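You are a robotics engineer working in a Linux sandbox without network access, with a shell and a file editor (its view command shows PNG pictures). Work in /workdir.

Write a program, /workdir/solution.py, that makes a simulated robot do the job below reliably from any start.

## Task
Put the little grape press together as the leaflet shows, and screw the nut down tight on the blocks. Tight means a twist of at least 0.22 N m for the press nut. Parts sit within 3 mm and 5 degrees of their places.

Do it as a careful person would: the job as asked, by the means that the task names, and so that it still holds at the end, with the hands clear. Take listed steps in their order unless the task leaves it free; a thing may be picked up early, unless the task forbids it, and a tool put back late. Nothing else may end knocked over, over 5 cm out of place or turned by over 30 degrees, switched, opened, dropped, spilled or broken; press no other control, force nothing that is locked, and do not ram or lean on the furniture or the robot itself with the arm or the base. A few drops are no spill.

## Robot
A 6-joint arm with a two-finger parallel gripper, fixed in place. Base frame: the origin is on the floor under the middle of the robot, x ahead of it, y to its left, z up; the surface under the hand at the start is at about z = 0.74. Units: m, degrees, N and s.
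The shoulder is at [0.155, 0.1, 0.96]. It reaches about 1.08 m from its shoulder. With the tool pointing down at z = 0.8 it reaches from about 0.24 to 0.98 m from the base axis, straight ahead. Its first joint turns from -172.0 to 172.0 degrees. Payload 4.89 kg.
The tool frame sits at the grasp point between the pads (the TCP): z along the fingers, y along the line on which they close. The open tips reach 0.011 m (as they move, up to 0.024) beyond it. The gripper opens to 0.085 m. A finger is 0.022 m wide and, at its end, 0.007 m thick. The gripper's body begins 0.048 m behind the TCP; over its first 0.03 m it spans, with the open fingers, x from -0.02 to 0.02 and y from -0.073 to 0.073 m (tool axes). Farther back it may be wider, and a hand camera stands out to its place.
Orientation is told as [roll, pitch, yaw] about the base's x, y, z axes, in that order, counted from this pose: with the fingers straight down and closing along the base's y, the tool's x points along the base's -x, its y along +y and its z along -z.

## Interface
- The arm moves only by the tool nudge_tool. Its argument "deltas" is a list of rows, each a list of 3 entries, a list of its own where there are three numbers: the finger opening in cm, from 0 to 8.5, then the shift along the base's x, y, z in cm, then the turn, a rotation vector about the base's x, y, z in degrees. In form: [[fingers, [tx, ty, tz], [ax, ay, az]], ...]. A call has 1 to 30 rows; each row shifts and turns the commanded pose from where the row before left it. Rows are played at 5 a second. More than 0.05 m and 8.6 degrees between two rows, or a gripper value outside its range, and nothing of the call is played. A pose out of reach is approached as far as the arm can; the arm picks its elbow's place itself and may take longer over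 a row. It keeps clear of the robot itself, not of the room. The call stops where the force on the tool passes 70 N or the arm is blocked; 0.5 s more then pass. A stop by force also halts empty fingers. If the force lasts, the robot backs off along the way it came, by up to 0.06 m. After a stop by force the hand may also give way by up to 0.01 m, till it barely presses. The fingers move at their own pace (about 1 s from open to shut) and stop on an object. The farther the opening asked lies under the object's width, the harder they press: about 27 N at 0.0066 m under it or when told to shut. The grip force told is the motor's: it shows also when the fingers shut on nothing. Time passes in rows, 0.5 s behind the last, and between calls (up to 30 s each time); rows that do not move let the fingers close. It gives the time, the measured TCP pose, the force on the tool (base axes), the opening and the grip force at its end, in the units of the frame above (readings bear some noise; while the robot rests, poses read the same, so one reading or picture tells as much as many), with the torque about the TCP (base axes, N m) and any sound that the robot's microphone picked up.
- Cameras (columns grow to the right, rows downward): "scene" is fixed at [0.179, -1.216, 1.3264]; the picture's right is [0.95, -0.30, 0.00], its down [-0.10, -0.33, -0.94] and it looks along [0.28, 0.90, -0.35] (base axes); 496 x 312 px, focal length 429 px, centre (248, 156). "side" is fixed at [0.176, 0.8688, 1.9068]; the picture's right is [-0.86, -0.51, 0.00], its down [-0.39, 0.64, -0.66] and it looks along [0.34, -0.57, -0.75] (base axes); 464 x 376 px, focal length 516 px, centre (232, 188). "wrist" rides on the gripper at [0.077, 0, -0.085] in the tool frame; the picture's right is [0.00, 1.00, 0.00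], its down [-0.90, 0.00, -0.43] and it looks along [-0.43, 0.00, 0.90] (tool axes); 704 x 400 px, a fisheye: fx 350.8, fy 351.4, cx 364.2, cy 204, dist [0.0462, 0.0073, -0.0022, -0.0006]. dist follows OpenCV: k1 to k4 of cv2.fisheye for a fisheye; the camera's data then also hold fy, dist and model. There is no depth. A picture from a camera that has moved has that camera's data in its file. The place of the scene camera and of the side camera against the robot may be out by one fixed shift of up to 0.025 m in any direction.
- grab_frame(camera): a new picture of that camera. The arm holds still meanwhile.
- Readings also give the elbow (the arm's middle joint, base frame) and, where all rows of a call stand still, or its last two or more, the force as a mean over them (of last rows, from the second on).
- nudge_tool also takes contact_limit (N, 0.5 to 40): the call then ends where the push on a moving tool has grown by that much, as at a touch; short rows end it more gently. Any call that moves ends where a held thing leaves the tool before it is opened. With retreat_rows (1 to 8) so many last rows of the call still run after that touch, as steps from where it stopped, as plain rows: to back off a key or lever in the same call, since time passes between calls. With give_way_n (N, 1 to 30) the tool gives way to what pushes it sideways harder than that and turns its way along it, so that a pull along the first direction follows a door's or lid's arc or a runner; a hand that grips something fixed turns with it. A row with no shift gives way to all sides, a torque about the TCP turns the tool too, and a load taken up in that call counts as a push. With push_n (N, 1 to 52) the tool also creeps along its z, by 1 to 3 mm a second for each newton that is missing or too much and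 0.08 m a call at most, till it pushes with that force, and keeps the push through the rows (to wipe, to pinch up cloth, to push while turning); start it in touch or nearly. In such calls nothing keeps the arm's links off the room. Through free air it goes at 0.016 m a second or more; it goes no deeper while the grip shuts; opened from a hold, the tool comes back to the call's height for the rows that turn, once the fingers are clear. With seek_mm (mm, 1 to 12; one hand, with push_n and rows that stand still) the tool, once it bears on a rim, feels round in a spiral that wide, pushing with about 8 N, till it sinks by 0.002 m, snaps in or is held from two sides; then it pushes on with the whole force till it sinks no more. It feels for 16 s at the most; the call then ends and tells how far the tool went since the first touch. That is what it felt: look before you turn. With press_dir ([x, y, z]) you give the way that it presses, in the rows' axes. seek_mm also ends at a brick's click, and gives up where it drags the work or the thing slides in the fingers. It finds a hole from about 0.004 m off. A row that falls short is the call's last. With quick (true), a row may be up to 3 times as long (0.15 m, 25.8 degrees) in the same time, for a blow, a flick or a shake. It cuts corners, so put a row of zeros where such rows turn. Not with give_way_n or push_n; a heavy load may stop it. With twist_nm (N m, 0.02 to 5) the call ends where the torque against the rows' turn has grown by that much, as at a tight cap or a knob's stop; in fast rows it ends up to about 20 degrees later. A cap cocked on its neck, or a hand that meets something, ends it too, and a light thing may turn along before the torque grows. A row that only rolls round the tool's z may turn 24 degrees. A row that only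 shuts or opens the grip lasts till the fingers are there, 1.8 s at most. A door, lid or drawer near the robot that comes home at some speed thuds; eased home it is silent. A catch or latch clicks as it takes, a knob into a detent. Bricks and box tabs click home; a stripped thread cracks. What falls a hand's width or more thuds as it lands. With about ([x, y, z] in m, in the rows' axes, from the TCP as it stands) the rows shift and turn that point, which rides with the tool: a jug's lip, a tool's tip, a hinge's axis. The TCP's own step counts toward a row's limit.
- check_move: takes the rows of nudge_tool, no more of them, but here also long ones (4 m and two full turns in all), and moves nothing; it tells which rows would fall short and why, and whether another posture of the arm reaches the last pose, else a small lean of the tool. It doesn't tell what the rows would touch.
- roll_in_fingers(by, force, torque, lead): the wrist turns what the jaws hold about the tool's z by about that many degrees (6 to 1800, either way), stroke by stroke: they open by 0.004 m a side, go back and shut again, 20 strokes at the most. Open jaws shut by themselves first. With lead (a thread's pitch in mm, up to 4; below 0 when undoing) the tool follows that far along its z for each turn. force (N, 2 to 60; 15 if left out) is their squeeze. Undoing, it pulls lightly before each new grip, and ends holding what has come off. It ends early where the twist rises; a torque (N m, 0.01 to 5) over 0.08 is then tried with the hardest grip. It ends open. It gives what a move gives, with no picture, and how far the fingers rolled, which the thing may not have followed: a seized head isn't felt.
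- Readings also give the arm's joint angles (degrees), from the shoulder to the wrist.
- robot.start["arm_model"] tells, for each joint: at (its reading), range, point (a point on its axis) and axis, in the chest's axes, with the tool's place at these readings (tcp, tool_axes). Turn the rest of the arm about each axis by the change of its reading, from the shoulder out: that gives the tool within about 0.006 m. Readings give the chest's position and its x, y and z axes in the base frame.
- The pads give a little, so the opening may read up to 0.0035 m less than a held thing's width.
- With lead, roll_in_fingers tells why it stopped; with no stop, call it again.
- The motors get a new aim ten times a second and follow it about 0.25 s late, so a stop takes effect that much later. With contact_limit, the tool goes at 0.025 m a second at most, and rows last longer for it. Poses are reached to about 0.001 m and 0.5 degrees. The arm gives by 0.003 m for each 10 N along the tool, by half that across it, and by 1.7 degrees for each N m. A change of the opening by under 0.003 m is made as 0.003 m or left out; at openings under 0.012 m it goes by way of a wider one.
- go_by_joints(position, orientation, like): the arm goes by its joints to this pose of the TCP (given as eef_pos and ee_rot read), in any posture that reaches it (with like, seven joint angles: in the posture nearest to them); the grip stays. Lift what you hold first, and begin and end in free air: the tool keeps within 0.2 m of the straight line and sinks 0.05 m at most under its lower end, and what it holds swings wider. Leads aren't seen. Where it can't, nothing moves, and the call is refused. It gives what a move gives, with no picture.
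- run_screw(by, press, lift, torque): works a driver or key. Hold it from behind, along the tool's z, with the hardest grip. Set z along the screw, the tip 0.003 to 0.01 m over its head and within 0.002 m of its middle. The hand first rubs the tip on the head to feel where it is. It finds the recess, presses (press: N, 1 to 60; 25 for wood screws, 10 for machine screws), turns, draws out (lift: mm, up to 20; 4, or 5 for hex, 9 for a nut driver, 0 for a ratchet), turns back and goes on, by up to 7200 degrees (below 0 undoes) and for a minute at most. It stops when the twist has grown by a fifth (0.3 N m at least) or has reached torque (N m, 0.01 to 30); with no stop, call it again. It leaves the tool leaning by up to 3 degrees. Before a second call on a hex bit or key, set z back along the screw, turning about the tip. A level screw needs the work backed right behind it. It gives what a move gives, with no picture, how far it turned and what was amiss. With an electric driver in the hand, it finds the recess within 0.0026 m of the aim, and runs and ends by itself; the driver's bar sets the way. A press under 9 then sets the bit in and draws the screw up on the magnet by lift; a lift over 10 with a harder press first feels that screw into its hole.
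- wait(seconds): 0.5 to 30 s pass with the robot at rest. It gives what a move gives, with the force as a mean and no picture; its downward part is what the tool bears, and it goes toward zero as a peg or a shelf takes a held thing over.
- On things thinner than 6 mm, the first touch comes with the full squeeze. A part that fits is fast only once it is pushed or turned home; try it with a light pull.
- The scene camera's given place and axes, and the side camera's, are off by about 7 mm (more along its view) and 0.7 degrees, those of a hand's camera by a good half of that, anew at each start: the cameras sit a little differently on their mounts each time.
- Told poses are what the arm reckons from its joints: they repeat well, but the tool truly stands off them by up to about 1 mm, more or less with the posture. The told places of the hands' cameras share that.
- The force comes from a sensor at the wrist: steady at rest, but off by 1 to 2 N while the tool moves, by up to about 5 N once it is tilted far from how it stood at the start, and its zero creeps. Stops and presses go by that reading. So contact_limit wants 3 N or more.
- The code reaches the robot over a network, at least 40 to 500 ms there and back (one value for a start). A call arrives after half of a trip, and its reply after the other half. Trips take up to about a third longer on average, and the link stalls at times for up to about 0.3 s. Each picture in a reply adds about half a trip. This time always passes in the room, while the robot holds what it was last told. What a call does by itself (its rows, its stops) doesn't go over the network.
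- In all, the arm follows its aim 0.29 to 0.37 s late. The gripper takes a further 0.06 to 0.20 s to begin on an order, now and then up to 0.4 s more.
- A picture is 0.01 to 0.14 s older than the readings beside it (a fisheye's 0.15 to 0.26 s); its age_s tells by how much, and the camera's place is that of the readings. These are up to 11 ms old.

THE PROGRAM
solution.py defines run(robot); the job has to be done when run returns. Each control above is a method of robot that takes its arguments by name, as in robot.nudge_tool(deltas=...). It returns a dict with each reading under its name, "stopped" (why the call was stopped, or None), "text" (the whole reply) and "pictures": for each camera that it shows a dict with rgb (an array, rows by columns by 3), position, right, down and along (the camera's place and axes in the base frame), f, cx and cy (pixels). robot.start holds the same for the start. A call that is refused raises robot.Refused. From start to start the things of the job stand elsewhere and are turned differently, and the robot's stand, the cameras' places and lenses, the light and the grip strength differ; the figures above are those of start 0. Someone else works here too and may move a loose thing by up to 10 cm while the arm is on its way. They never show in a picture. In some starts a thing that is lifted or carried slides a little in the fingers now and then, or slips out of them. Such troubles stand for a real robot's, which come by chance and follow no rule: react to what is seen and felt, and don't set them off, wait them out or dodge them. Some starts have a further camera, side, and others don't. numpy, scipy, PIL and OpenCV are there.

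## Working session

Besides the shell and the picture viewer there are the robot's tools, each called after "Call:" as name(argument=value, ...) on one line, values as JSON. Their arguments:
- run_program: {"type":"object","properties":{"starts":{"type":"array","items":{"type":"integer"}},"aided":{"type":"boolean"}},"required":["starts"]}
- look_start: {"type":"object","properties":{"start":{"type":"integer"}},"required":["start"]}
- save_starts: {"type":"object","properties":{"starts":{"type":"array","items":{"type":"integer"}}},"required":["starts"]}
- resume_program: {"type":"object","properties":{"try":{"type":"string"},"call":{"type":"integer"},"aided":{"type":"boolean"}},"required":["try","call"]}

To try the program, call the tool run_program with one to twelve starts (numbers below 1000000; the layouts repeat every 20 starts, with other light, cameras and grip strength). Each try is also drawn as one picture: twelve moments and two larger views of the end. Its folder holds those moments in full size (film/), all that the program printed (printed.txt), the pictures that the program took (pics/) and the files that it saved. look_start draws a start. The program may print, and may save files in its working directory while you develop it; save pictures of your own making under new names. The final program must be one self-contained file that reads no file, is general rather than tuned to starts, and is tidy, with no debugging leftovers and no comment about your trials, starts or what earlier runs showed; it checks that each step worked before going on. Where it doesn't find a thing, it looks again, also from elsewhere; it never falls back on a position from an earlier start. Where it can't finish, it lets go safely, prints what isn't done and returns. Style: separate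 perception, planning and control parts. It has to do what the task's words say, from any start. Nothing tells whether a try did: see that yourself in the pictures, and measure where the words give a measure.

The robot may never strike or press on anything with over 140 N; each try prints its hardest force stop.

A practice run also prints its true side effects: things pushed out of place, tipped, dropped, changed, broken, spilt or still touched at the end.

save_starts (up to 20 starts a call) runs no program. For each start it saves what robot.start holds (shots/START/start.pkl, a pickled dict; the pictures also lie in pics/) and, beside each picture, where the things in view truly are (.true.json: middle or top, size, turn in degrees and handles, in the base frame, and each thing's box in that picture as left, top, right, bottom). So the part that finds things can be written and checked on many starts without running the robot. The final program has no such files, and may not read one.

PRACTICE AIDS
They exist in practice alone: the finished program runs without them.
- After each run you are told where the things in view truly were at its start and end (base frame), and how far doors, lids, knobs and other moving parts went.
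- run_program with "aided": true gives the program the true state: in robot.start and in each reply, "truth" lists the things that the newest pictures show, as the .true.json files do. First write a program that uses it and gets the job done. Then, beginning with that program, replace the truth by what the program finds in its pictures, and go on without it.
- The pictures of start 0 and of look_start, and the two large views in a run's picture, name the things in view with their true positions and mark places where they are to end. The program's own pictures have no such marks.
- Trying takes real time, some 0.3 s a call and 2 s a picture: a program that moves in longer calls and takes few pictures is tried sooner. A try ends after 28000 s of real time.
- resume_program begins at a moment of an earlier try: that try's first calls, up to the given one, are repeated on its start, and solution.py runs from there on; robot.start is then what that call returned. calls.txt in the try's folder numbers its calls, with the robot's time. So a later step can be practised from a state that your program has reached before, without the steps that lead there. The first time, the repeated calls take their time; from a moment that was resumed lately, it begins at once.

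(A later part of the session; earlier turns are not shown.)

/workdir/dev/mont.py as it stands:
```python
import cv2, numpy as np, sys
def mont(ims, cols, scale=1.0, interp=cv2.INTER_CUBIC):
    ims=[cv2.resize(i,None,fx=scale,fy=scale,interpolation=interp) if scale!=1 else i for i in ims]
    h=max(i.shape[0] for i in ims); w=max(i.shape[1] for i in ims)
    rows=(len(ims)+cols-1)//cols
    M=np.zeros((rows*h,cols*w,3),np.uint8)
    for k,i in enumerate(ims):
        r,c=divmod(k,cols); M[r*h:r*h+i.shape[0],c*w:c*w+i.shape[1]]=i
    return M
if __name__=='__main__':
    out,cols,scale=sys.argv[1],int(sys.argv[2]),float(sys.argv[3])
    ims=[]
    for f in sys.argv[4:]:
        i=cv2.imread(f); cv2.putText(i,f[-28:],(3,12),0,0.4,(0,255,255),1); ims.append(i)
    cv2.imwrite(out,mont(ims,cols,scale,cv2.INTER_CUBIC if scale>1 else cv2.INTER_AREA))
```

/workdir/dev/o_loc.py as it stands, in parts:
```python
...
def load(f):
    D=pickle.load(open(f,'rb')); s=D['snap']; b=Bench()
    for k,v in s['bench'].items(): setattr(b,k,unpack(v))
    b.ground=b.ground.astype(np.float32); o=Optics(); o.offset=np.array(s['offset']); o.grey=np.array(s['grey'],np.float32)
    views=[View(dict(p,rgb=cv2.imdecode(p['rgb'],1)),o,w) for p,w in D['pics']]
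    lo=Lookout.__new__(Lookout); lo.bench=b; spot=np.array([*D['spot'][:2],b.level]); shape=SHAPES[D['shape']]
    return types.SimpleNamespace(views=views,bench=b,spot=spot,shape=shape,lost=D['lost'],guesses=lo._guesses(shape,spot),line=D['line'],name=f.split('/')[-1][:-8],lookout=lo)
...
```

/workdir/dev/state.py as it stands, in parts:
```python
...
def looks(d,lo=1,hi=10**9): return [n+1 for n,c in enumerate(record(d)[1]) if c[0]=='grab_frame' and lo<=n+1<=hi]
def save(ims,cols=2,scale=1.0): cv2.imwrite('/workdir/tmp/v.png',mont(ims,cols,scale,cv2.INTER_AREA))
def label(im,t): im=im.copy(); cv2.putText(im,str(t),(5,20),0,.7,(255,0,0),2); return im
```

Call:
run_program(starts=[43,44,45,46,47,48,49])

```text
start 43: the program ran to its end; ended at 1069 s after 442 calls; force stops 0; side effects: none; picture: runs/033_start43/film.png
truly, at the start (base frame, m): grape press middle [0.729, 0.006, 0.827], turned 4.0 degrees; half board middle [0.526, -0.214, 0.758], turned -173.0 degrees; half board middle [0.5, -0.43, 0.758], turned -35.0 degrees; notched block middle [0.457, -0.023, 0.759], turned 106.0 degrees; notched block middle [0.485, -0.319, 0.759], turned 18.0 degrees; notched block middle [0.817, -0.26, 0.759], turned -125.0 degrees; notched block middle [0.625, -0.396, 0.759], turned -74.0 degrees; oak stave middle [0.462, 0.286, 0.798], turned -93.0 degrees; oak stave middle [0.46, 0.234, 0.798], turned -93.0 degrees; oak stave middle [0.457, 0.182, 0.798], turned -93.0 degrees; oak stave middle [0.507, 0.284, 0.798], turned -93.0 degrees; oak stave middle [0.505, 0.232, 0.798], turned -93.0 degrees; oak stave middle [0.502, 0.18, 0.798], turned -93.0 degrees; oak stave middle [0.552, 0.281, 0.798], turned -93.0 degrees; oak stave middle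 [0.549, 0.229, 0.798], turned -93.0 degrees; oak stave middle [0.547, 0.177, 0.798], turned -93.0 degrees
truly, at the end (base frame, m): grape press middle [0.729, 0.006, 0.827], turned 4.0 degrees; half board middle [0.731, -0.011, 0.803], turned -176.0 degrees; half board middle [0.727, 0.05, 0.803], turned 4.0 degrees; notched block middle [0.701, 0.018, 0.834], turned 94.0 degrees; notched block middle [0.727, 0.048, 0.866], turned 3.0 degrees; notched block middle [0.757, 0.021, 0.834], turned -87.0 degrees; notched block middle [0.73, -0.008, 0.866], turned 4.0 degrees; oak stave middle [0.725, 0.084, 0.835], turned -176.0 degrees; oak stave middle [0.71, -0.043, 0.835], turned 164.0 degrees; oak stave middle [0.792, 0.034, 0.835], turned -76.0 degrees; oak stave middle [0.754, -0.04, 0.835], turned -156.0 degrees; oak stave middle [0.767, 0.072, 0.835], turned -36.0 degrees; oak stave middle [0.684, 0.067, 0.835], turned -136.0 degrees; oak stave middle [0.664, 0.027, 0.835], turned -96.0 degrees; oak stave middle [0.787, -0.009, 0.835], turned -116.0 degrees; oak stave middle [0.674, -0.017, 0.835], turned 124.0 degrees
Trouble: the stave is not where it was.
The press is together and its nut is tight.

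start 44: the program ran to its end; ended at 1086 s after 435 calls; force stops 0; side effects: none; picture: runs/033_start44/film.png
truly, at the start (base frame, m): grape press middle [0.432, -0.626, 0.827], turned 39.0 degrees; half board middle [0.177, -0.589, 0.758], turned 116.0 degrees; half board middle [0.032, -0.795, 0.758], turned -67.0 degrees; notched block middle [0.243, -0.72, 0.759], turned 140.0 degrees; notched block middle [0.057, -0.671, 0.759], turned 47.0 degrees; notched block middle [0.096, -0.717, 0.759], turned 25.0 degrees; notched block middle [0.105, -0.986, 0.759], turned 41.0 degrees; oak stave middle [0.539, -0.331, 0.798], turned -122.0 degrees; oak stave middle [0.511, -0.375, 0.798], turned -122.0 degrees; oak stave middle [0.483, -0.419, 0.798], turned -122.0 degrees; oak stave middle [0.577, -0.355, 0.798], turned -122.0 degrees; oak stave middle [0.549, -0.399, 0.798], turned -122.0 degrees; oak stave middle [0.521, -0.443, 0.798], turned -122.0 degrees; oak stave middle [0.615, -0.379, 0.798], turned -122.0 degrees; oak stave middle [0.587, -0.423, 0.798], turned -122.0 degrees; oak stave middle [0.559, -0.467, 0.798], turned -122.0 degrees
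truly, at the end (base frame, m): grape press middle [0.433, -0.626, 0.827], turned 39.0 degrees; half board middle [0.405, -0.592, 0.803], turned 39.0 degrees; half board middle [0.444, -0.641, 0.803], turned -141.0 degrees; notched block middle [0.446, -0.599, 0.834], turned 129.0 degrees; notched block middle [0.407, -0.594, 0.866], turned 39.0 degrees; notched block middle [0.403, -0.634, 0.834], turned 129.0 degrees; notched block middle [0.442, -0.638, 0.866], turned 39.0 degrees; oak stave middle [0.383, -0.566, 0.835], turned -141.0 degrees; oak stave middle [0.467, -0.567, 0.835], turned -41.0 degrees; oak stave middle [0.36, -0.603, 0.835], turned -101.0 degrees; oak stave middle [0.446, -0.677, 0.835], turned -161.0 degrees; oak stave middle [0.426, -0.551, 0.835], turned 179.0 degrees; oak stave middle [0.401, -0.677, 0.835], turned 159.0 degrees; oak stave middle [0.48, -0.65, 0.835], turned -121.0 degrees; oak stave middle [0.367, -0.648, 0.835], turned -61.0 degrees; oak stave middle [0.489, -0.606, 0.835], turned 99.0 degrees
The press is together and its nut is tight.

start 45: the program ran to its end; ended at 1353 s after 513 calls; force stops 0; side effects: none; picture: runs/033_start45/film.png
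truly, at the start (base frame, m): grape press middle [0.558, 0.422, 0.827], turned -63.0 degrees; half board middle [0.668, 0.195, 0.758], turned -177.0 degrees; half board middle [0.744, 0.048, 0.758], turned 98.0 degrees; notched block middle [0.812, 0.139, 0.759], turned 1.0 degrees; notched block middle [0.769, 0.478, 0.759], turned -54.0 degrees; notched block middle [0.744, 0.339, 0.759], turned 30.0 degrees; notched block middle [0.993, 0.293, 0.759], turned -147.0 degrees; oak stave middle [0.283, 0.613, 0.798], turned -63.0 degrees; oak stave middle [0.307, 0.567, 0.798], turned -63.0 degrees; oak stave middle [0.331, 0.52, 0.798], turned -63.0 degrees; oak stave middle [0.323, 0.633, 0.798], turned -63.0 degrees; oak stave middle [0.347, 0.587, 0.798], turned -63.0 degrees; oak stave middle [0.371, 0.541, 0.798], turned -63.0 degrees; oak stave middle [0.363, 0.654, 0.798], turned -63.0 degrees; oak stave middle [0.387, 0.608, 0.798], turned -63.0 degrees; oak stave middle [0.411, 0.562, 0.798], turned -63.0 degrees
truly, at the end (base frame, m): grape press middle [0.558, 0.422, 0.827], turned -63.0 degrees; half board middle [0.542, 0.414, 0.803], turned 117.0 degrees; half board middle [0.596, 0.442, 0.803], turned -63.0 degrees; notched block middle [0.544, 0.415, 0.866], turned -63.0 degrees; notched block middle [0.556, 0.453, 0.834], turned 27.0 degrees; notched block middle [0.582, 0.403, 0.834], turned 27.0 degrees; notched block middle [0.594, 0.44, 0.866], turned -63.0 degrees; oak stave middle [0.627, 0.457, 0.835], turned -63.0 degrees; oak stave middle [0.608, 0.376, 0.835], turned -143.0 degrees; oak stave middle [0.633, 0.414, 0.835], turned 77.0 degrees; oak stave middle [0.525, 0.38, 0.835], turned -43.0 degrees; oak stave middle [0.55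, 0.49, 0.835], turned -163.0 degrees; oak stave middle [0.566, 0.363, 0.835], turned -3.0 degrees; oak stave middle [0.505, 0.419, 0.835], turned -83.0 degrees; oak stave middle [0.514, 0.463, 0.835], turned 57.0 degrees; top hoop middle [0.569, 0.427, 0.882], turned -106.0 degrees
Trouble: the half board slipped out of the fingers.
Trouble: the half board may not have stayed in its place.
Trouble: the stave does not go into its place.
The press is together and its nut is tight.

start 46: the program ran to its end; ended at 1479 s after 515 calls; force stops 0; side effects: none; picture: runs/033_start46/film.png
truly, at the start (base frame, m): grape press middle [0.801, -0.075, 0.827], turned 94.0 degrees; half board middle [0.598, -0.085, 0.758], turned -35.0 degrees; half board middle [0.732, -0.294, 0.758], turned 16.0 degrees; notched block middle [0.583, -0.429, 0.759], turned -85.0 degrees; notched block middle [0.574, -0.316, 0.759], turned 117.0 degrees; notched block middle [0.679, -0.428, 0.759], turned -88.0 degrees; notched block middle [0.859, -0.273, 0.759], turned 36.0 degrees; oak stave middle [0.635, 0.246, 0.798], turned -90.0 degrees; oak stave middle [0.635, 0.194, 0.798], turned -90.0 degrees; oak stave middle [0.635, 0.142, 0.798], turned -90.0 degrees; oak stave middle [0.68, 0.246, 0.798], turned -90.0 degrees; oak stave middle [0.68, 0.194, 0.798], turned -90.0 degrees; oak stave middle [0.68, 0.142, 0.798], turned -90.0 degrees; oak stave middle [0.725, 0.245, 0.798], turned -90.0 degrees; oak stave middle [0.725, 0.193, 0.798], turned -90.0 degrees; oak stave middle [0.725, 0.142, 0.798], turned -90.0 degrees
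truly, at the end (base frame, m): grape press middle [0.801, -0.075, 0.827], turned 94.0 degrees; half board middle [0.819, -0.074, 0.803], turned -86.0 degrees; half board middle [0.757, -0.078, 0.803], turned 94.0 degrees; notched block middle [0.816, -0.074, 0.866], turned -86.0 degrees; notched block middle [0.79, -0.104, 0.834], turned -176.0 degrees; notched block middle [0.761, -0.077, 0.866], turned -87.0 degrees; notched block middle [0.786, -0.048, 0.834], turned -176.0 degrees; oak stave middle [0.723, -0.08, 0.835], turned -86.0 degrees; oak stave middle [0.772, -0.012, 0.835], turned -166.0 degrees; oak stave middle [0.741, -0.121, 0.835], turned -46.0 degrees; oak stave middle [0.847, -0.049, 0.835], turned -66.0 degrees; oak stave middle [0.781, -0.141, 0.835], turned 174.0 degrees; oak stave middle [0.817, -0.017, 0.835], turned 154.0 degrees; oak stave middle [0.85, -0.093, 0.835], turned -106.0 degrees; oak stave middle [0.736, -0.037, 0.835], turned -126.0 degrees; oak stave middle [0.824, -0.13, 0.835], turned -146.0 degrees
Trouble: the half board slipped out of the fingers.
Trouble: the half board may not have stayed in its place.
Trouble: the stave slipped out of the fingers.
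The press is together and its nut is tight.

start 47: the program ran to its end; ended at 1029 s after 427 calls; force stops 0; side effects: none; picture: runs/033_start47/film.png
truly, at the start (base frame, m): grape press middle [0.73, -0.037, 0.827], turned -90.0 degrees; half board middle [0.594, -0.34, 0.758], turned -5.0 degrees; half board middle [0.576, -0.465, 0.758], turned -111.0 degrees; notched block middle [0.827, -0.217, 0.759], turned -28.0 degrees; notched block middle [0.93, -0.08, 0.759], turned -122.0 degrees; notched block middle [0.751, -0.497, 0.759], turned -91.0 degrees; notched block middle [0.608, -0.216, 0.759], turned -62.0 degrees; oak stave middle [0.638, 0.274, 0.798], turned -127.0 degrees; oak stave middle [0.606, 0.233, 0.798], turned -127.0 degrees; oak stave middle [0.575, 0.191, 0.798], turned -127.0 degrees; oak stave middle [0.674, 0.247, 0.798], turned -127.0 degrees; oak stave middle [0.642, 0.205, 0.798], turned -127.0 degrees; oak stave middle [0.611, 0.164, 0.798], turned -127.0 degrees; oak stave middle [0.709, 0.219, 0.798], turned -127.0 degrees; oak stave middle [0.678, 0.178, 0.798], turned -127.0 degrees; oak stave middle [0.646, 0.137, 0.798], turned -127.0 degrees
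truly, at the end (base frame, m): grape press middle [0.73, -0.037, 0.827], turned -90.0 degrees; half board middle [0.775, -0.037, 0.803], turned -91.0 degrees; half board middle [0.712, -0.037, 0.803], turned 89.0 degrees; notched block middle [0.743, -0.065, 0.834], turned 0.0 degrees; notched block middle [0.744, -0.009, 0.834], turned -1.0 degrees; notched block middle [0.772, -0.037, 0.866], turned -91.0 degrees; notched block middle [0.715, -0.037, 0.866], turned -91.0 degrees; oak stave middle [0.808, -0.038, 0.835], turned -91.0 degrees; oak stave middle [0.682, -0.058, 0.835], turned -71.0 degrees; oak stave middle [0.754, -0.101, 0.835], turned -171.0 degrees; oak stave middle [0.682, -0.014, 0.835], turned -110.0 degrees; oak stave middle [0.755, 0.028, 0.835], turned 170.0 degrees; oak stave middle [0.794, 0.004, 0.835], turned 130.0 degrees; oak stave middle [0.793, -0.079, 0.835], turned -131.0 degrees; oak stave middle [0.71, -0.093, 0.835], turned -31.0 degrees; oak stave middle [0.711, 0.02, 0.835], turned -151.0 degrees
The press is together and its nut is tight.

start 48: the program ran to its end; ended at 1047 s after 439 calls; force stops 0; side effects: none; picture: runs/033_start48/film.png
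truly, at the start (base frame, m): grape press middle [0.707, -0.168, 0.827], turned 94.0 degrees; half board middle [0.491, -0.094, 0.758], turned -148.0 degrees; half board middle [0.497, -0.407, 0.758], turned 174.0 degrees; notched block middle [0.61, -0.372, 0.759], turned -89.0 degrees; notched block middle [0.505, -0.259, 0.759], turned 88.0 degrees; notched block middle [0.53, -0.588, 0.759], turned 143.0 degrees; notched block middle [0.714, -0.462, 0.759], turned 172.0 degrees; oak stave middle [0.506, 0.211, 0.798], turned -112.0 degrees; oak stave middle [0.487, 0.163, 0.798], turned -112.0 degrees; oak stave middle [0.467, 0.115, 0.798], turned -112.0 degrees; oak stave middle [0.548, 0.194, 0.798], turned -112.0 degrees; oak stave middle [0.528, 0.146, 0.798], turned -112.0 degrees; oak stave middle [0.509, 0.098, 0.798], turned -112.0 degrees; oak stave middle [0.589, 0.177, 0.798], turned -112.0 degrees; oak stave middle [0.57, 0.129, 0.798], turned -112.0 degrees; oak stave middle [0.55, 0.081, 0.798], turned -112.0 degrees
truly, at the end (base frame, m): grape press middle [0.707, -0.167, 0.827], turned 94.0 degrees; half board middle [0.663, -0.171, 0.803], turned 95.0 degrees; half board middle [0.724, -0.166, 0.803], turned -86.0 degrees; notched block middle [0.696, -0.196, 0.834], turned 4.0 degrees; notched block middle [0.692, -0.14, 0.834], turned -176.0 degrees; notched block middle [0.722, -0.166, 0.866], turned 94.0 degrees; notched block middle [0.666, -0.17, 0.866], turned 94.0 degrees; oak stave middle [0.629, -0.174, 0.835], turned -86.0 degrees; oak stave middle [0.753, -0.141, 0.835], turned -65.0 degrees; oak stave middle [0.678, -0.105, 0.835], turned -165.0 degrees; oak stave middle [0.756, -0.186, 0.835], turned -106.0 degrees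; oak stave middle [0.641, -0.131, 0.835], turned -126.0 degrees; oak stave middle [0.647, -0.214, 0.835], turned -46.0 degrees; oak stave middle [0.687, -0.233, 0.835], turned 174.0 degrees; oak stave middle [0.722, -0.109, 0.835], turned 154.0 degrees; oak stave middle [0.73, -0.222, 0.835], turned -146.0 degrees
The press is together and its nut is tight.

start 49: the program ran to its end; ended at 1036 s after 435 calls; force stops 0; side effects: none; picture: runs/033_start49/film.png
truly, at the start (base frame, m): grape press middle [0.587, 0.616, 0.827], turned 140.0 degrees; half board middle [0.818, 0.201, 0.758], turned 84.0 degrees; half board middle [0.701, 0.287, 0.758], turned -86.0 degrees; notched block middle [0.697, 0.432, 0.759], turned 83.0 degrees; notched block middle [0.506, 0.417, 0.759], turned 170.0 degrees; notched block middle [0.793, 0.373, 0.759], turned -114.0 degrees; notched block middle [0.667, 0.179, 0.759], turned -22.0 degrees; oak stave middle [0.223, 0.71, 0.798], turned -35.0 degrees; oak stave middle [0.266, 0.681, 0.798], turned -35.0 degrees; oak stave middle [0.308, 0.651, 0.798], turned -35.0 degrees; oak stave middle [0.248, 0.747, 0.798], turned -35.0 degrees; oak stave middle [0.291, 0.718, 0.798], turned -35.0 degrees; oak stave middle [0.334, 0.688, 0.798], turned -35.0 degrees; oak stave middle [0.274, 0.784, 0.798], turned -35.0 degrees; oak stave middle [0.317, 0.755, 0.798], turned -35.0 degrees; oak stave middle [0.36, 0.725, 0.798], turned -35.0 degrees
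truly, at the end (base frame, m): grape press middle [0.587, 0.616, 0.827], turned 140.0 degrees; half board middle [0.558, 0.582, 0.803], turned 140.0 degrees; half board middle [0.599, 0.629, 0.803], turned -40.0 degrees; notched block middle [0.599, 0.587, 0.834], turned 50.0 degrees; notched block middle [0.557, 0.624, 0.834], turned -131.0 degrees; notched block middle [0.559, 0.584, 0.866], turned -40.0 degrees; notched block middle [0.597, 0.627, 0.866], turned -40.0 degrees; oak stave middle [0.537, 0.556, 0.835], turned -40.0 degrees; oak stave middle [0.522, 0.639, 0.835], turned -120.0 degrees; oak stave middle [0.578, 0.54, 0.835], turned 0.0 degrees; oak stave middle [0.6, 0.667, 0.835], turned -20.0 degrees; oak stave middle [0.62, 0.557, 0.835], turned 40.0 degrees; oak stave middle [0.557, 0.667, 0.835], turned -160.0 degrees; oak stave middle [0.635, 0.638, 0.835], turned -60.0 degrees; oak stave middle [0.515, 0.594, 0.835], turned -80.0 degrees; oak stave middle [0.642, 0.594, 0.835], turned -100.0 degrees
The press is together and its nut is tight.
```

```bash
cd /workdir && ls runs/033_start45 runs/033_start45/film; cat runs/033_start45/printed.txt; tail -5 runs/033_start45/calls.txt; cat dev/o_final.py; ls runs/033_start45/pics | tail -8
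```

```text
runs/033_start45:
calls.txt
film
film.png
pics
printed.txt
solution.py

runs/033_start45/film:
00_0s.png
01_39s.png
02_68s.png
03_137s.png
04_223s.png
05_306s.png
06_430s.png
07_543s.png
08_767s.png
09_1064s.png
10_1184s.png
11_1353s.png
Trouble: the half board slipped out of the fingers.
Trouble: the half board may not have stayed in its place.
Trouble: the stave does not go into its place.
The press is together and its nut is tight.
509 1343.6 s nudge_tool
510 1343.7 s grab_frame
511 1347.8 s nudge_tool
512 1348.0 s grab_frame
513 1353.0 s nudge_tool
"""errors of the fitted parts, from the truth in the last replies"""
exec(open('/workdir/dev/state.py').read())
for d in sys.argv[1:]:
    st,calls,snaps,_=record(d); T=next(c[2]['truth'] for c in calls[::-1] if len(c[2].get('truth',[]))>=16)
    B=state(d,len(calls)).bench; p=[t for t in T if t['name']=='grape press'][0]
    sv=np.array([t['centre'] for t in T if 'stave' in t['name']]); ax=sv.mean(0); yaw=yaw_of(B.press.pose); P=upright(ax[0],ax[1],.74,yaw); out=[]
    for name,goals in (('board',[(0,31,63),(0,-31,63)]),('block',[(28,0,94),(-28,0,94),(0,28,126),(0,-28,126)]),('stave',[(apply(s,(0,0,0))*1e3+(0,0,95)) for s in SLOTS])):
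        E=[]
        for t in T:
            if name in t['name']:
                q=apply(inverse(P),t['centre'])*1e3; g=min(goals,key=lambda g:np.linalg.norm(q-g)); E.append((np.linalg.norm(q-g),abs(wrap(t['yaw']-yaw,10 if name=='stave' else 90)),min(t['tilt'],180-t['tilt'])))
        out.append(name+' '+' '.join('%.1f/%.0f°'%e[:2] for e in E) if name=='block' else '%s %.1f/%.0f°/%d'%(name,*np.max(E,0)))
    print(d,' | '.join(out))
557_wrist.json
557_wrist.png
559_wrist.json
559_wrist.png
562_wrist.json
562_wrist.png
564_wrist.json
564_wrist.png
```

View /workdir/runs/033_start45/film.png

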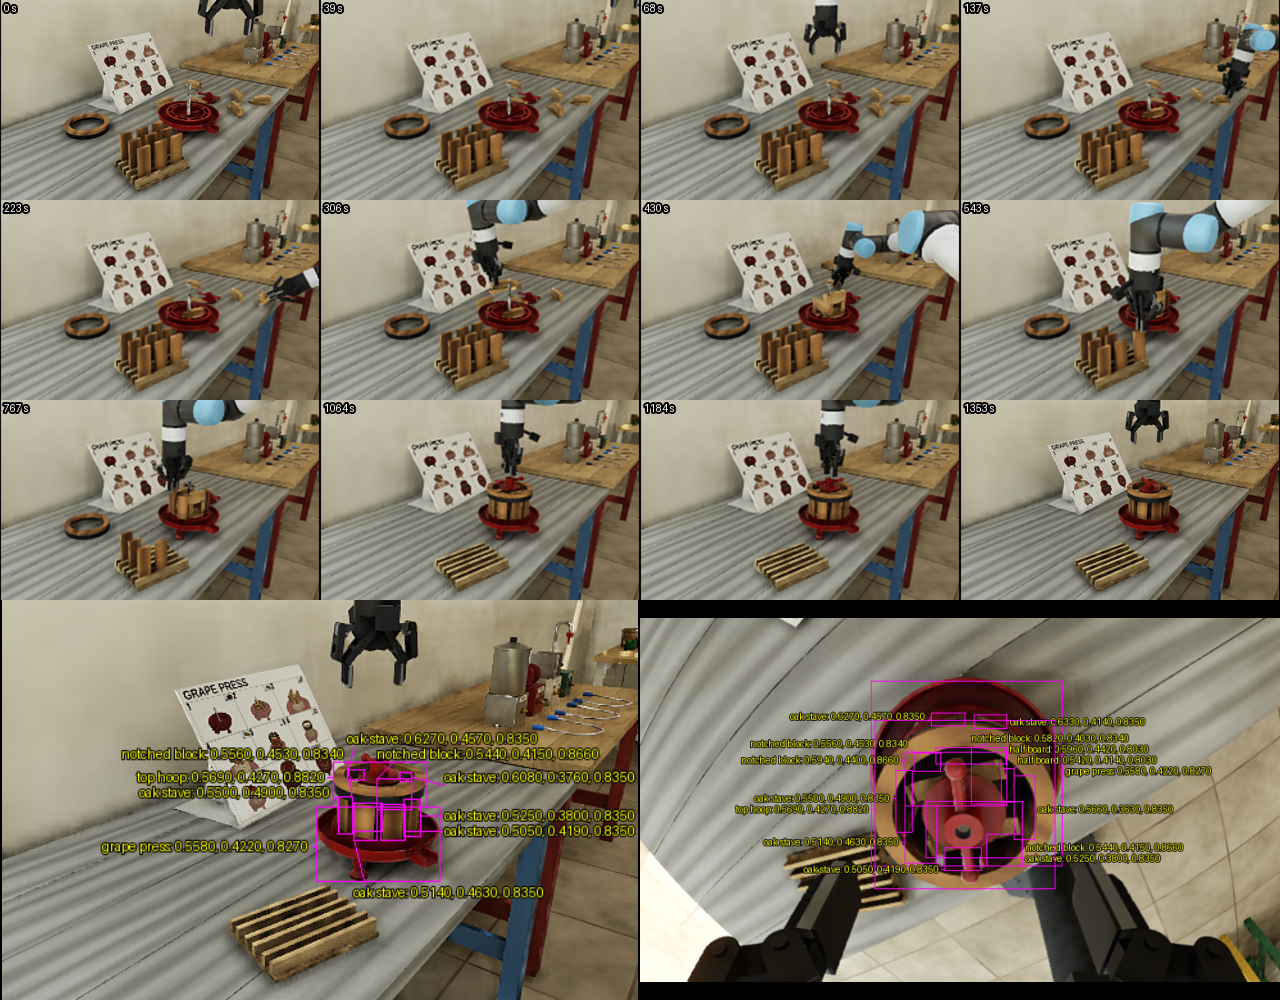

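```bash
cd /workdir && cat > dev/o_pics.py <<'EOF'
"""o_pics.py OUT RUN:INDEX...: crops of a try's wrist pictures (index from the end), round the picture's middle"""
import sys,glob,cv2,numpy as np
sys.path.insert(0,'/workdir/dev')
from mont import mont
ims=[]
for a in sys.argv[2:]:
    d,k=a.split(':'); f=sorted(glob.glob(f'/workdir/runs/{d}/pics/*_wrist.png'))[int(k)]
    im=cv2.resize(cv2.imread(f)[60:340,224:504],None,fx=1.6,fy=1.6,interpolation=cv2.INTER_CUBIC)
    cv2.putText(im,d[4:]+' '+f.split('/')[-1][:3],(5,20),0,.6,(255,0,0),2); ims.append(im)
cv2.imwrite('/workdir/tmp/v.png',mont(ims,int(sys.argv[1]),1.0,cv2.INTER_AREA))
EOF
python3 - <<'EOF'
import glob,json
fs=sorted(glob.glob('/workdir/runs/033_start45/pics/*_wrist.json'))
for k in range(-42,0):
    j=json.load(open(fs[k])); print(k,fs[k][-14:-11],[round(x,2) for x in j['position']],[round(x,2) for x in j['along']])
EOF
```

```text
-42 361 [0.56, 0.31, 1.02] [-0.32, 0.29, -0.9]
-41 363 [0.58, 0.33, 1.0] [-0.32, 0.29, -0.9]
-40 367 [0.58, 0.33, 1.02] [-0.31, 0.29, -0.9]
-39 369 [0.32, 0.55, 1.0] [-0.2, 0.39, -0.9]
-38 371 [0.32, 0.55, 0.93] [-0.2, 0.38, -0.9]
-37 376 [0.68, 0.4, 1.02] [-0.2, 0.38, -0.9]
-36 378 [0.66, 0.39, 1.0] [-0.2, 0.38, -0.9]
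-35 382 [0.66, 0.39, 1.02] [-0.2, 0.39, -0.9]
-34 384 [0.56, 0.42, 1.12] [0.0, 0.0, -1.0]
-33 386 [0.38, 0.28, 1.03] [0.54, 0.45, -0.71]
-32 388 [0.45, 0.51, 1.09] [0.33, -0.27, -0.91]
-31 391 [0.63, 0.3, 1.09] [-0.21, 0.37, -0.91]
-30 393 [0.69, 0.45, 1.09] [-0.42, -0.08, -0.91]
-29 396 [0.61, 0.68, 0.93] [-0.27, 0.32, -0.91]
-28 398 [0.6, 0.68, 0.86] [-0.27, 0.33, -0.9]
-27 402 [0.47, 0.46, 1.03] [0.38, 0.2, -0.9]
-26 404 [0.47, 0.46, 1.01] [0.38, 0.19, -0.91]
-25 408 [0.47, 0.45, 1.03] [0.38, 0.19, -0.91]
-24 410 [0.75, 0.22, 0.93] [0.31, 0.3, -0.9]
-23 412 [0.75, 0.22, 0.86] [0.31, 0.3, -0.9]
-22 416 [0.5, 0.39, 1.06] [0.38, 0.2, -0.9]
-21 419 [0.5, 0.39, 1.04] [0.38, 0.2, -0.9]
-20 423 [0.5, 0.39, 1.05] [0.38, 0.2, -0.9]
-19 426 [0.5, 0.39, 1.04] [0.38, 0.2, -0.9]
-18 435 [0.59, 0.35, 1.05] [-0.11, 0.42, -0.9]
-17 445 [0.59, 0.35, 1.05] [-0.11, 0.41, -0.9]
-16 454 [0.59, 0.35, 1.04] [-0.11, 0.42, -0.9]
-15 463 [0.59, 0.35, 1.04] [-0.11, 0.42, -0.9]
-14 473 [0.59, 0.35, 1.04] [-0.11, 0.41, -0.9]
-13 482 [0.59, 0.35, 1.04] [-0.11, 0.41, -0.9]
-12 492 [0.59, 0.35, 1.04] [-0.11, 0.41, -0.9]
-11 501 [0.59, 0.35, 1.04] [-0.11, 0.41, -0.9]
-10 510 [0.59, 0.35, 1.04] [-0.11, 0.42, -0.9]
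-9 520 [0.59, 0.35, 1.04] [-0.11, 0.42, -0.9]
-8 529 [0.59, 0.35, 1.04] [-0.11, 0.41, -0.9]
-7 538 [0.59, 0.35, 1.04] [-0.11, 0.41, -0.9]
-6 553 [0.49, 0.43, 1.04] [0.43, -0.01, -0.9]
-5 555 [0.56, 0.42, 1.12] [-0.0, -0.0, -1.0]
-4 557 [0.39, 0.28, 1.03] [0.54, 0.46, -0.71]
-3 559 [0.45, 0.51, 1.09] [0.33, -0.27, -0.9]
-2 562 [0.63, 0.31, 1.09] [-0.21, 0.36, -0.91]
-1 564 [0.69, 0.45, 1.09] [-0.42, -0.07, -0.91]
```

```bash
cd /workdir && rm -f tmp/v.png && python3 dev/o_pics.py 3 033_start45:-34 033_start45:-33 033_start45:-30 033_start45:-5 033_start45:-3 033_start45:-1
```

```text
(no output)
```

View /workdir/tmp/v.png

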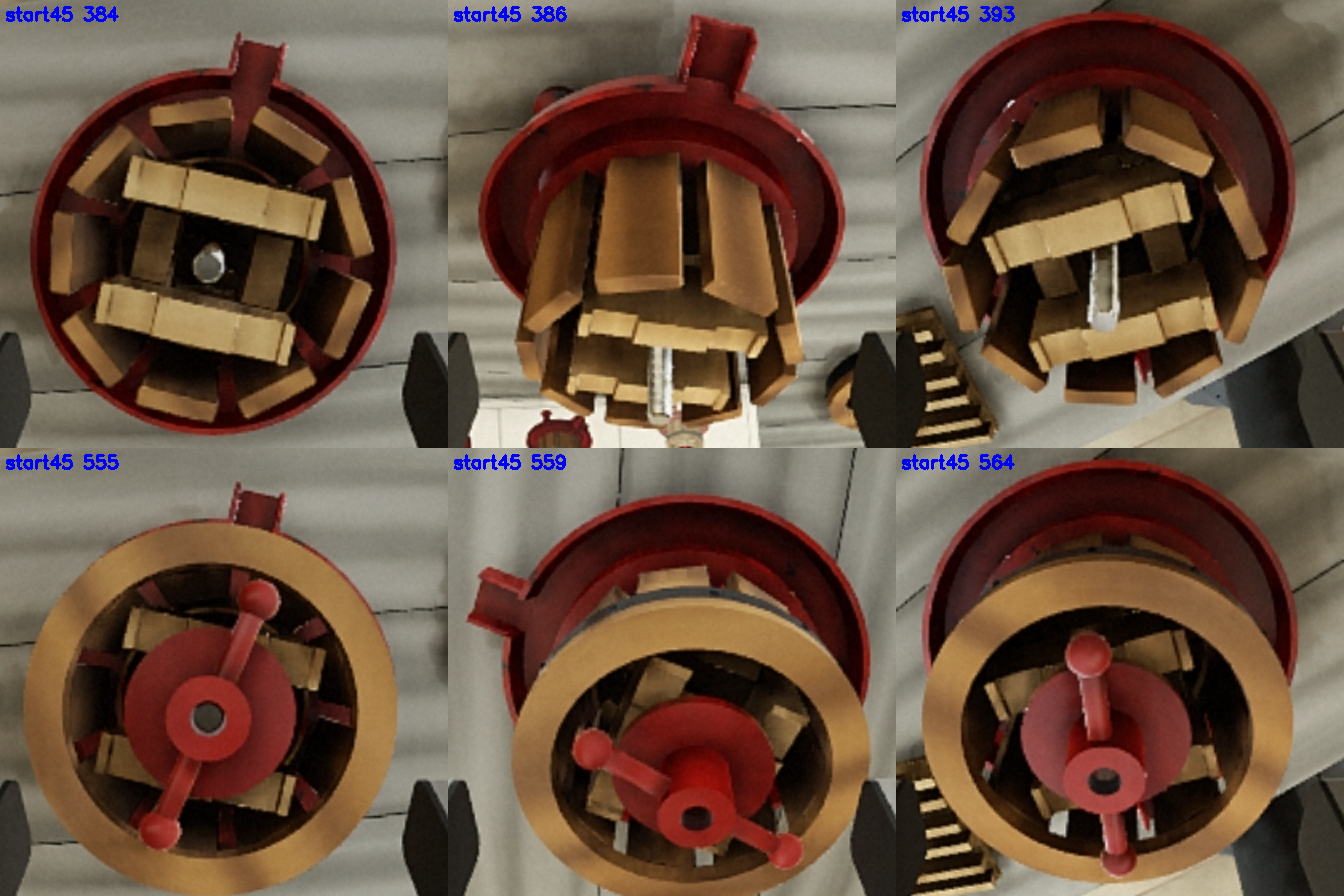

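```bash
cd /workdir && cat > dev/o_truth.py <<'EOF'
"""o_truth.py FILE: part errors from lines 'start px py yaw | board x y z yaw, ... | blocks | staves' (mm, degrees)"""
import sys,numpy as np
R=lambda a:np.array([[np.cos(a),-np.sin(a)],[np.sin(a),np.cos(a)]])
wrap=lambda d,p:(d+p/2)%p-p/2
for l in open(sys.argv[1]):
    head,*groups=l.split('|'); n,px,py,yaw=map(float,head.split())
    G=[np.array([list(map(float,p.split())) for p in g.split(',')]) for g in groups]
    ax=np.array([px,py])+R(np.radians(yaw))@(0,13); out=[]
    goals=([(0,31,803,0),(0,-31,803,180)],[(28,0,834,90),(-28,0,834,90),(0,28,866,0),(0,-28,866,0)],
           [(*(R(np.radians(40*k))@(0,65)),835,40*k) for k in range(9)])
    for name,P,Q in zip(('boards','blocks','staves'),G,goals):
        Q=np.array(Q); E=[]; used=set()
        for x,y,z,a in P:
            q=np.array([*(R(np.radians(-yaw))@(np.array([x,y])-ax)),z]); d=np.linalg.norm(Q[:,:3]-q,axis=1); k=d.argmin(); used.add(k)
            E.append((d[k],abs(wrap(a-yaw-Q[k,3],180))))
        out.append('%d %s <=%.1f mm %.0f deg'%(len(used),name,*np.max(E,0)))
    print(int(n),' | '.join(out))
EOF
cat > tmp/truth33.txt <<'EOF'
43 729 6 4 | 731 -11 803 -176, 727 50 803 4 | 701 18 834 94, 727 48 866 3, 757 21 834 -87, 730 -8 866 4 | 725 84 835 -176, 710 -43 835 164, 792 34 835 -76, 754 -40 835 -156, 767 72 835 -36, 684 67 835 -136, 664 27 835 -96, 787 -9 835 -116, 674 -17 835 124
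44 433 -626 39 | 405 -592 803 39, 444 -641 803 -141 | 446 -599 834 129, 407 -594 866 39, 403 -634 834 129, 442 -638 866 39 | 383 -566 835 -141, 467 -567 835 -41, 360 -603 835 -101, 446 -677 835 -161, 426 -551 835 179, 401 -677 835 159, 480 -650 835 -121, 367 -648 835 -61, 489 -606 835 99
45 558 422 -63 | 542 414 803 117, 596 442 803 -63 | 544 415 866 -63, 556 453 834 27, 582 403 834 27, 594 440 866 -63 | 627 457 835 -63, 608 376 835 -143, 633 414 835 77, 525 380 835 -43, 550 490 835 -163, 566 363 835 -3, 505 419 835 -83, 514 463 835 57
46 801 -75 94 | 819 -74 803 -86, 757 -78 803 94 | 816 -74 866 -86, 790 -104 834 -176, 761 -77 866 -87, 786 -48 834 -176 | 723 -80 835 -86, 772 -12 835 -166, 741 -121 835 -46, 847 -49 835 -66, 781 -141 835 174, 817 -17 835 154, 850 -93 835 -106, 736 -37 835 -126, 824 -130 835 -146
47 730 -37 -90 | 775 -37 803 -91, 712 -37 803 89 | 743 -65 834 0, 744 -9 834 -1, 772 -37 866 -91, 715 -37 866 -91 | 808 -38 835 -91, 682 -58 835 -71, 754 -101 835 -171, 682 -14 835 -110, 755 28 835 170, 794 4 835 130, 793 -79 835 -131, 710 -93 835 -31, 711 20 835 -151
48 707 -167 94 | 663 -171 803 95, 724 -166 803 -86 | 696 -196 834 4, 692 -140 834 -176, 722 -166 866 94, 666 -170 866 94 | 629 -174 835 -86, 753 -141 835 -65, 678 -105 835 -165, 756 -186 835 -106, 641 -131 835 -126, 647 -214 835 -46, 687 -233 835 174, 722 -109 835 154, 730 -222 835 -146
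49 587 616 140 | 558 582 803 140, 599 629 803 -40 | 599 587 834 50, 557 624 834 -131, 559 584 866 -40, 597 627 866 -40 | 537 556 835 -40, 522 639 835 -120, 578 540 835 0, 600 667 835 -20, 620 557 835 40, 557 667 835 -160, 635 638 835 -60, 515 594 835 -80, 642 594 835 -100
EOF
python3 dev/o_truth.py tmp/truth33.txt; rm -f tmp/v.png; python3 dev/o_pics.py 3 $(for s in 43 44 46; do echo 033_start$s:-5; done) $(for s in 47 48 49; do echo 033_start$s:-5; done)  $(for s in 43 44 46; do echo 033_start$s:-4; done)
```

```text
43 2 boards <=1.2 mm 0 deg | 4 blocks <=1.4 mm 1 deg | 9 staves <=1.7 mm 0 deg
44 2 boards <=1.1 mm 0 deg | 4 blocks <=0.9 mm 0 deg | 9 staves <=1.1 mm 0 deg
45 2 boards <=1.2 mm 0 deg | 4 blocks <=0.9 mm 0 deg | 8 staves <=1.1 mm 0 deg
46 2 boards <=0.3 mm 0 deg | 4 blocks <=1.2 mm 1 deg | 9 staves <=1.0 mm 0 deg
47 2 boards <=1.0 mm 1 deg | 4 blocks <=1.0 mm 1 deg | 9 staves <=1.4 mm 1 deg
48 2 boards <=1.0 mm 1 deg | 4 blocks <=0.2 mm 0 deg | 9 staves <=1.6 mm 1 deg
49 2 boards <=0.9 mm 0 deg | 4 blocks <=1.7 mm 1 deg | 9 staves <=1.2 mm 0 deg
```

View /workdir/tmp/v.png

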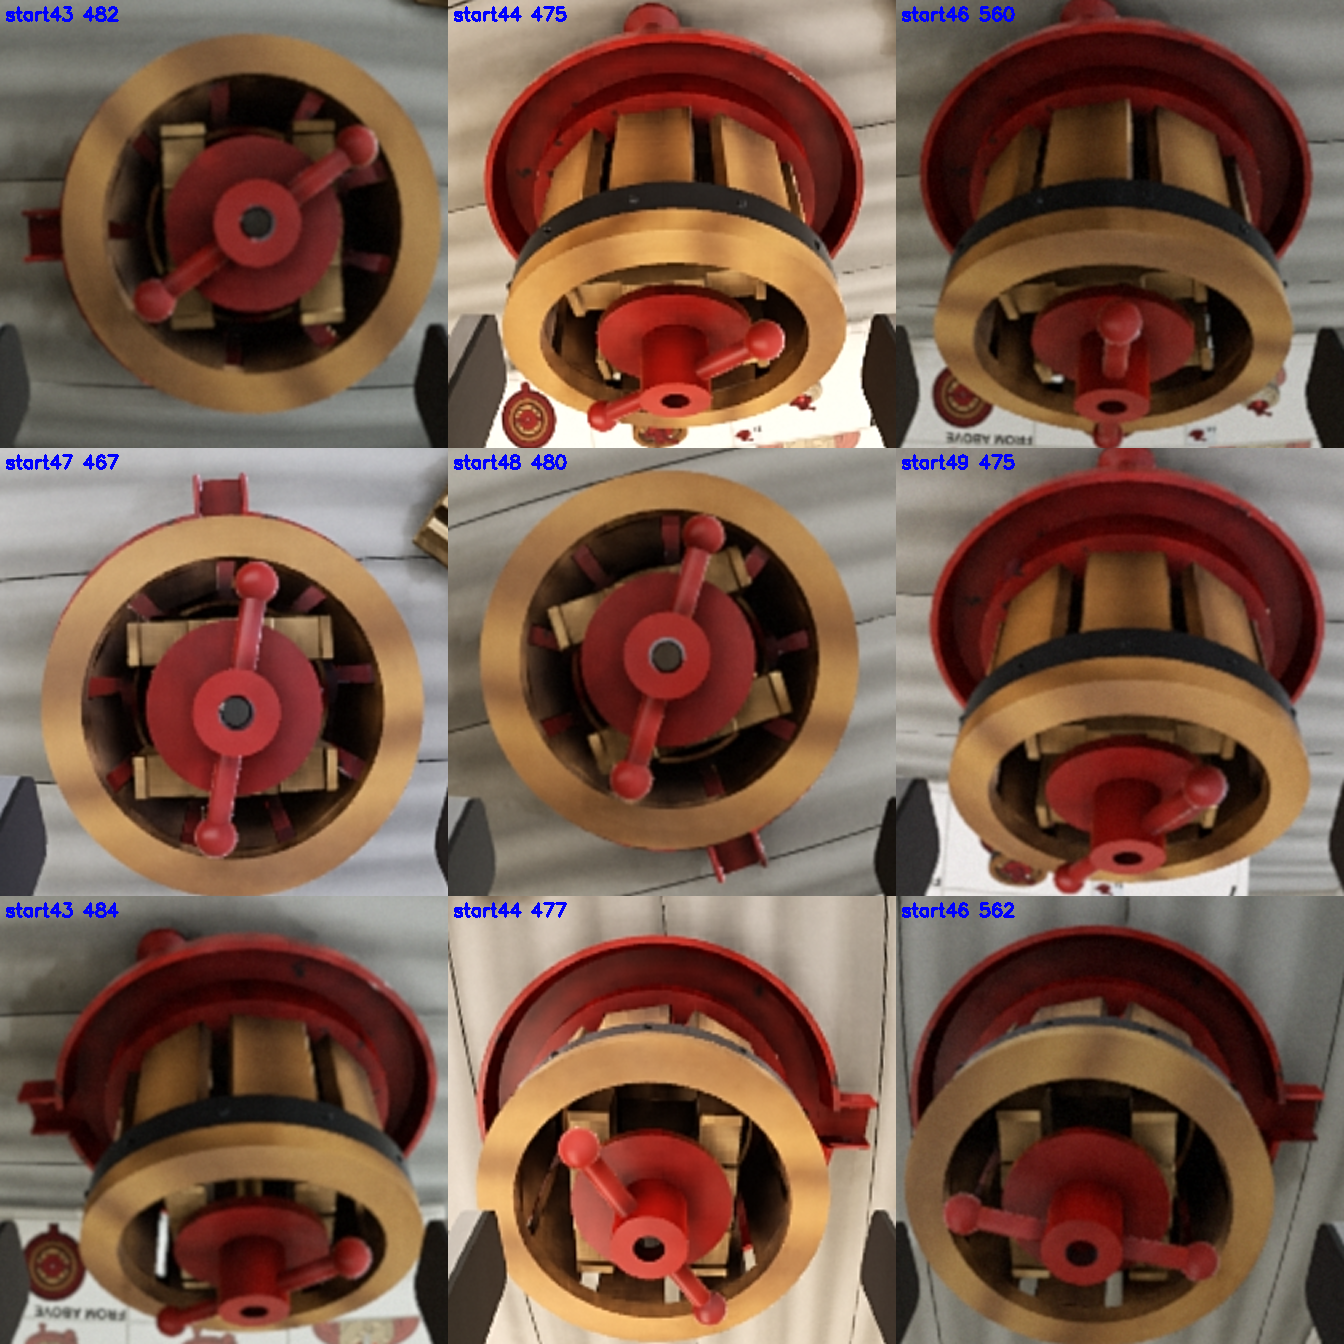

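```bash
cd /workdir && cmp solution.py tmp/final_a.py && python3 - <<'EOF'
import glob,json
for s,lo,hi in ((45,60,125),(43,40,75)):
    fs=sorted(glob.glob(f'/workdir/runs/033_start{s}/pics/*_wrist.json'))
    print(s,' ; '.join('%d:%s %s'%(k,fs[k][-14:-11],' '.join('%.2f'%x for x in json.load(open(fs[k]))['position'])) for k in range(lo,hi)))
EOF
```

```text
45 60:187 0.88 0.23 0.91 ; 61:190 0.89 0.22 0.84 ; 62:194 0.67 0.33 0.98 ; 63:196 0.65 0.33 0.96 ; 64:200 0.65 0.33 1.01 ; 65:204 0.38 0.61 1.01 ; 66:206 0.38 0.61 0.94 ; 67:210 0.46 0.43 1.02 ; 68:212 0.48 0.41 1.00 ; 69:217 0.48 0.41 1.02 ; 70:219 0.34 0.59 1.01 ; 71:221 0.34 0.59 0.94 ; 72:226 0.50 0.34 1.02 ; 73:228 0.51 0.37 1.00 ; 74:232 0.51 0.37 1.02 ; 75:234 0.30 0.57 1.01 ; 76:236 0.30 0.57 0.94 ; 77:241 0.55 0.53 1.02 ; 78:244 0.56 0.53 1.03 ; 79:246 0.55 0.51 1.01 ; 80:254 0.35 0.47 0.99 ; 81:256 0.35 0.48 0.98 ; 82:263 0.35 0.48 0.99 ; 83:266 0.44 0.35 1.03 ; 84:268 0.49 0.59 1.09 ; 85:272 0.68 0.39 1.09 ; 86:274 0.73 0.54 1.09 ; 87:276 0.59 0.28 1.03 ; 88:278 0.36 0.66 1.01 ; 89:280 0.36 0.66 0.94 ; 90:285 0.54 0.53 1.02 ; 91:287 0.54 0.51 1.00 ; 92:291 0.54 0.51 1.02 ; 93:293 0.36 0.46 1.01 ; 94:295 0.36 0.47 0.94 ; 95:301 0.64 0.35 1.02 ; 96:303 0.62 0.35 1.00 ; 97:307 0.62 0.35 1.02 ; 98:309 0.38 0.52 1.00 ; 99:311 0.38 0.52 0.94 ; 100:315 0.47 0.49 1.02 ; 101:318 0.48 0.47 1.00 ; 102:322 0.48 0.47 1.02 ; 103:324 0.34 0.50 1.00 ; 104:326 0.34 0.50 0.93 ; 105:330 0.56 0.31 1.02 ; 106:332 0.55 0.33 1.00 ; 107:337 0.55 0.33 1.02 ; 108:339 0.33 0.72 1.00 ; 109:341 0.33 0.72 0.93 ; 110:345 0.47 0.49 1.02 ; 111:347 0.50 0.49 1.00 ; 112:351 0.50 0.49 1.02 ; 113:355 0.35 0.57 1.00 ; 114:357 0.35 0.57 0.93 ; 115:361 0.56 0.31 1.02 ; 116:363 0.58 0.33 1.00 ; 117:367 0.58 0.33 1.02 ; 118:369 0.32 0.55 1.00 ;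 119:371 0.32 0.55 0.93 ; 120:376 0.68 0.40 1.02 ; 121:378 0.66 0.39 1.00 ; 122:382 0.66 0.39 1.02 ; 123:384 0.56 0.42 1.12 ; 124:386 0.38 0.28 1.03
43 40:125 0.70 0.06 1.02 ; 41:127 0.70 0.05 1.00 ; 42:131 0.70 0.05 1.05 ; 43:134 0.62 -0.37 0.95 ; 44:136 0.62 -0.37 0.88 ; 45:141 0.70 -0.03 1.02 ; 46:143 0.70 -0.01 1.00 ; 47:147 0.70 -0.01 1.05 ; 48:150 0.55 0.24 1.01 ; 49:152 0.55 0.24 0.94 ; 50:158 0.69 -0.08 1.02 ; 51:160 0.71 -0.07 1.00 ; 52:164 0.71 -0.07 1.02 ; 53:167 0.55 0.17 1.01 ; 54:169 0.55 0.17 0.94 ; 55:173 0.78 -0.07 1.02 ; 56:176 0.76 -0.06 1.00 ; 57:180 0.76 -0.06 1.02 ; 58:182 0.50 0.12 1.01 ; 59:185 0.50 0.12 0.94 ; 60:189 0.62 0.04 1.02 ; 61:191 0.64 0.02 1.00 ; 62:196 0.64 0.02 1.02 ; 63:198 0.50 0.17 1.01 ; 64:200 0.50 0.17 0.94 ; 65:204 0.83 0.05 1.02 ; 66:207 0.82 0.04 1.00 ; 67:211 0.82 0.04 1.02 ; 68:213 0.55 0.21 1.00 ; 69:215 0.55 0.20 0.94 ; 70:220 0.63 -0.05 1.02 ; 71:222 0.66 -0.05 1.00 ; 72:226 0.66 -0.05 1.02 ; 73:230 0.46 0.26 1.00 ; 74:233 0.46 0.18 1.12
```

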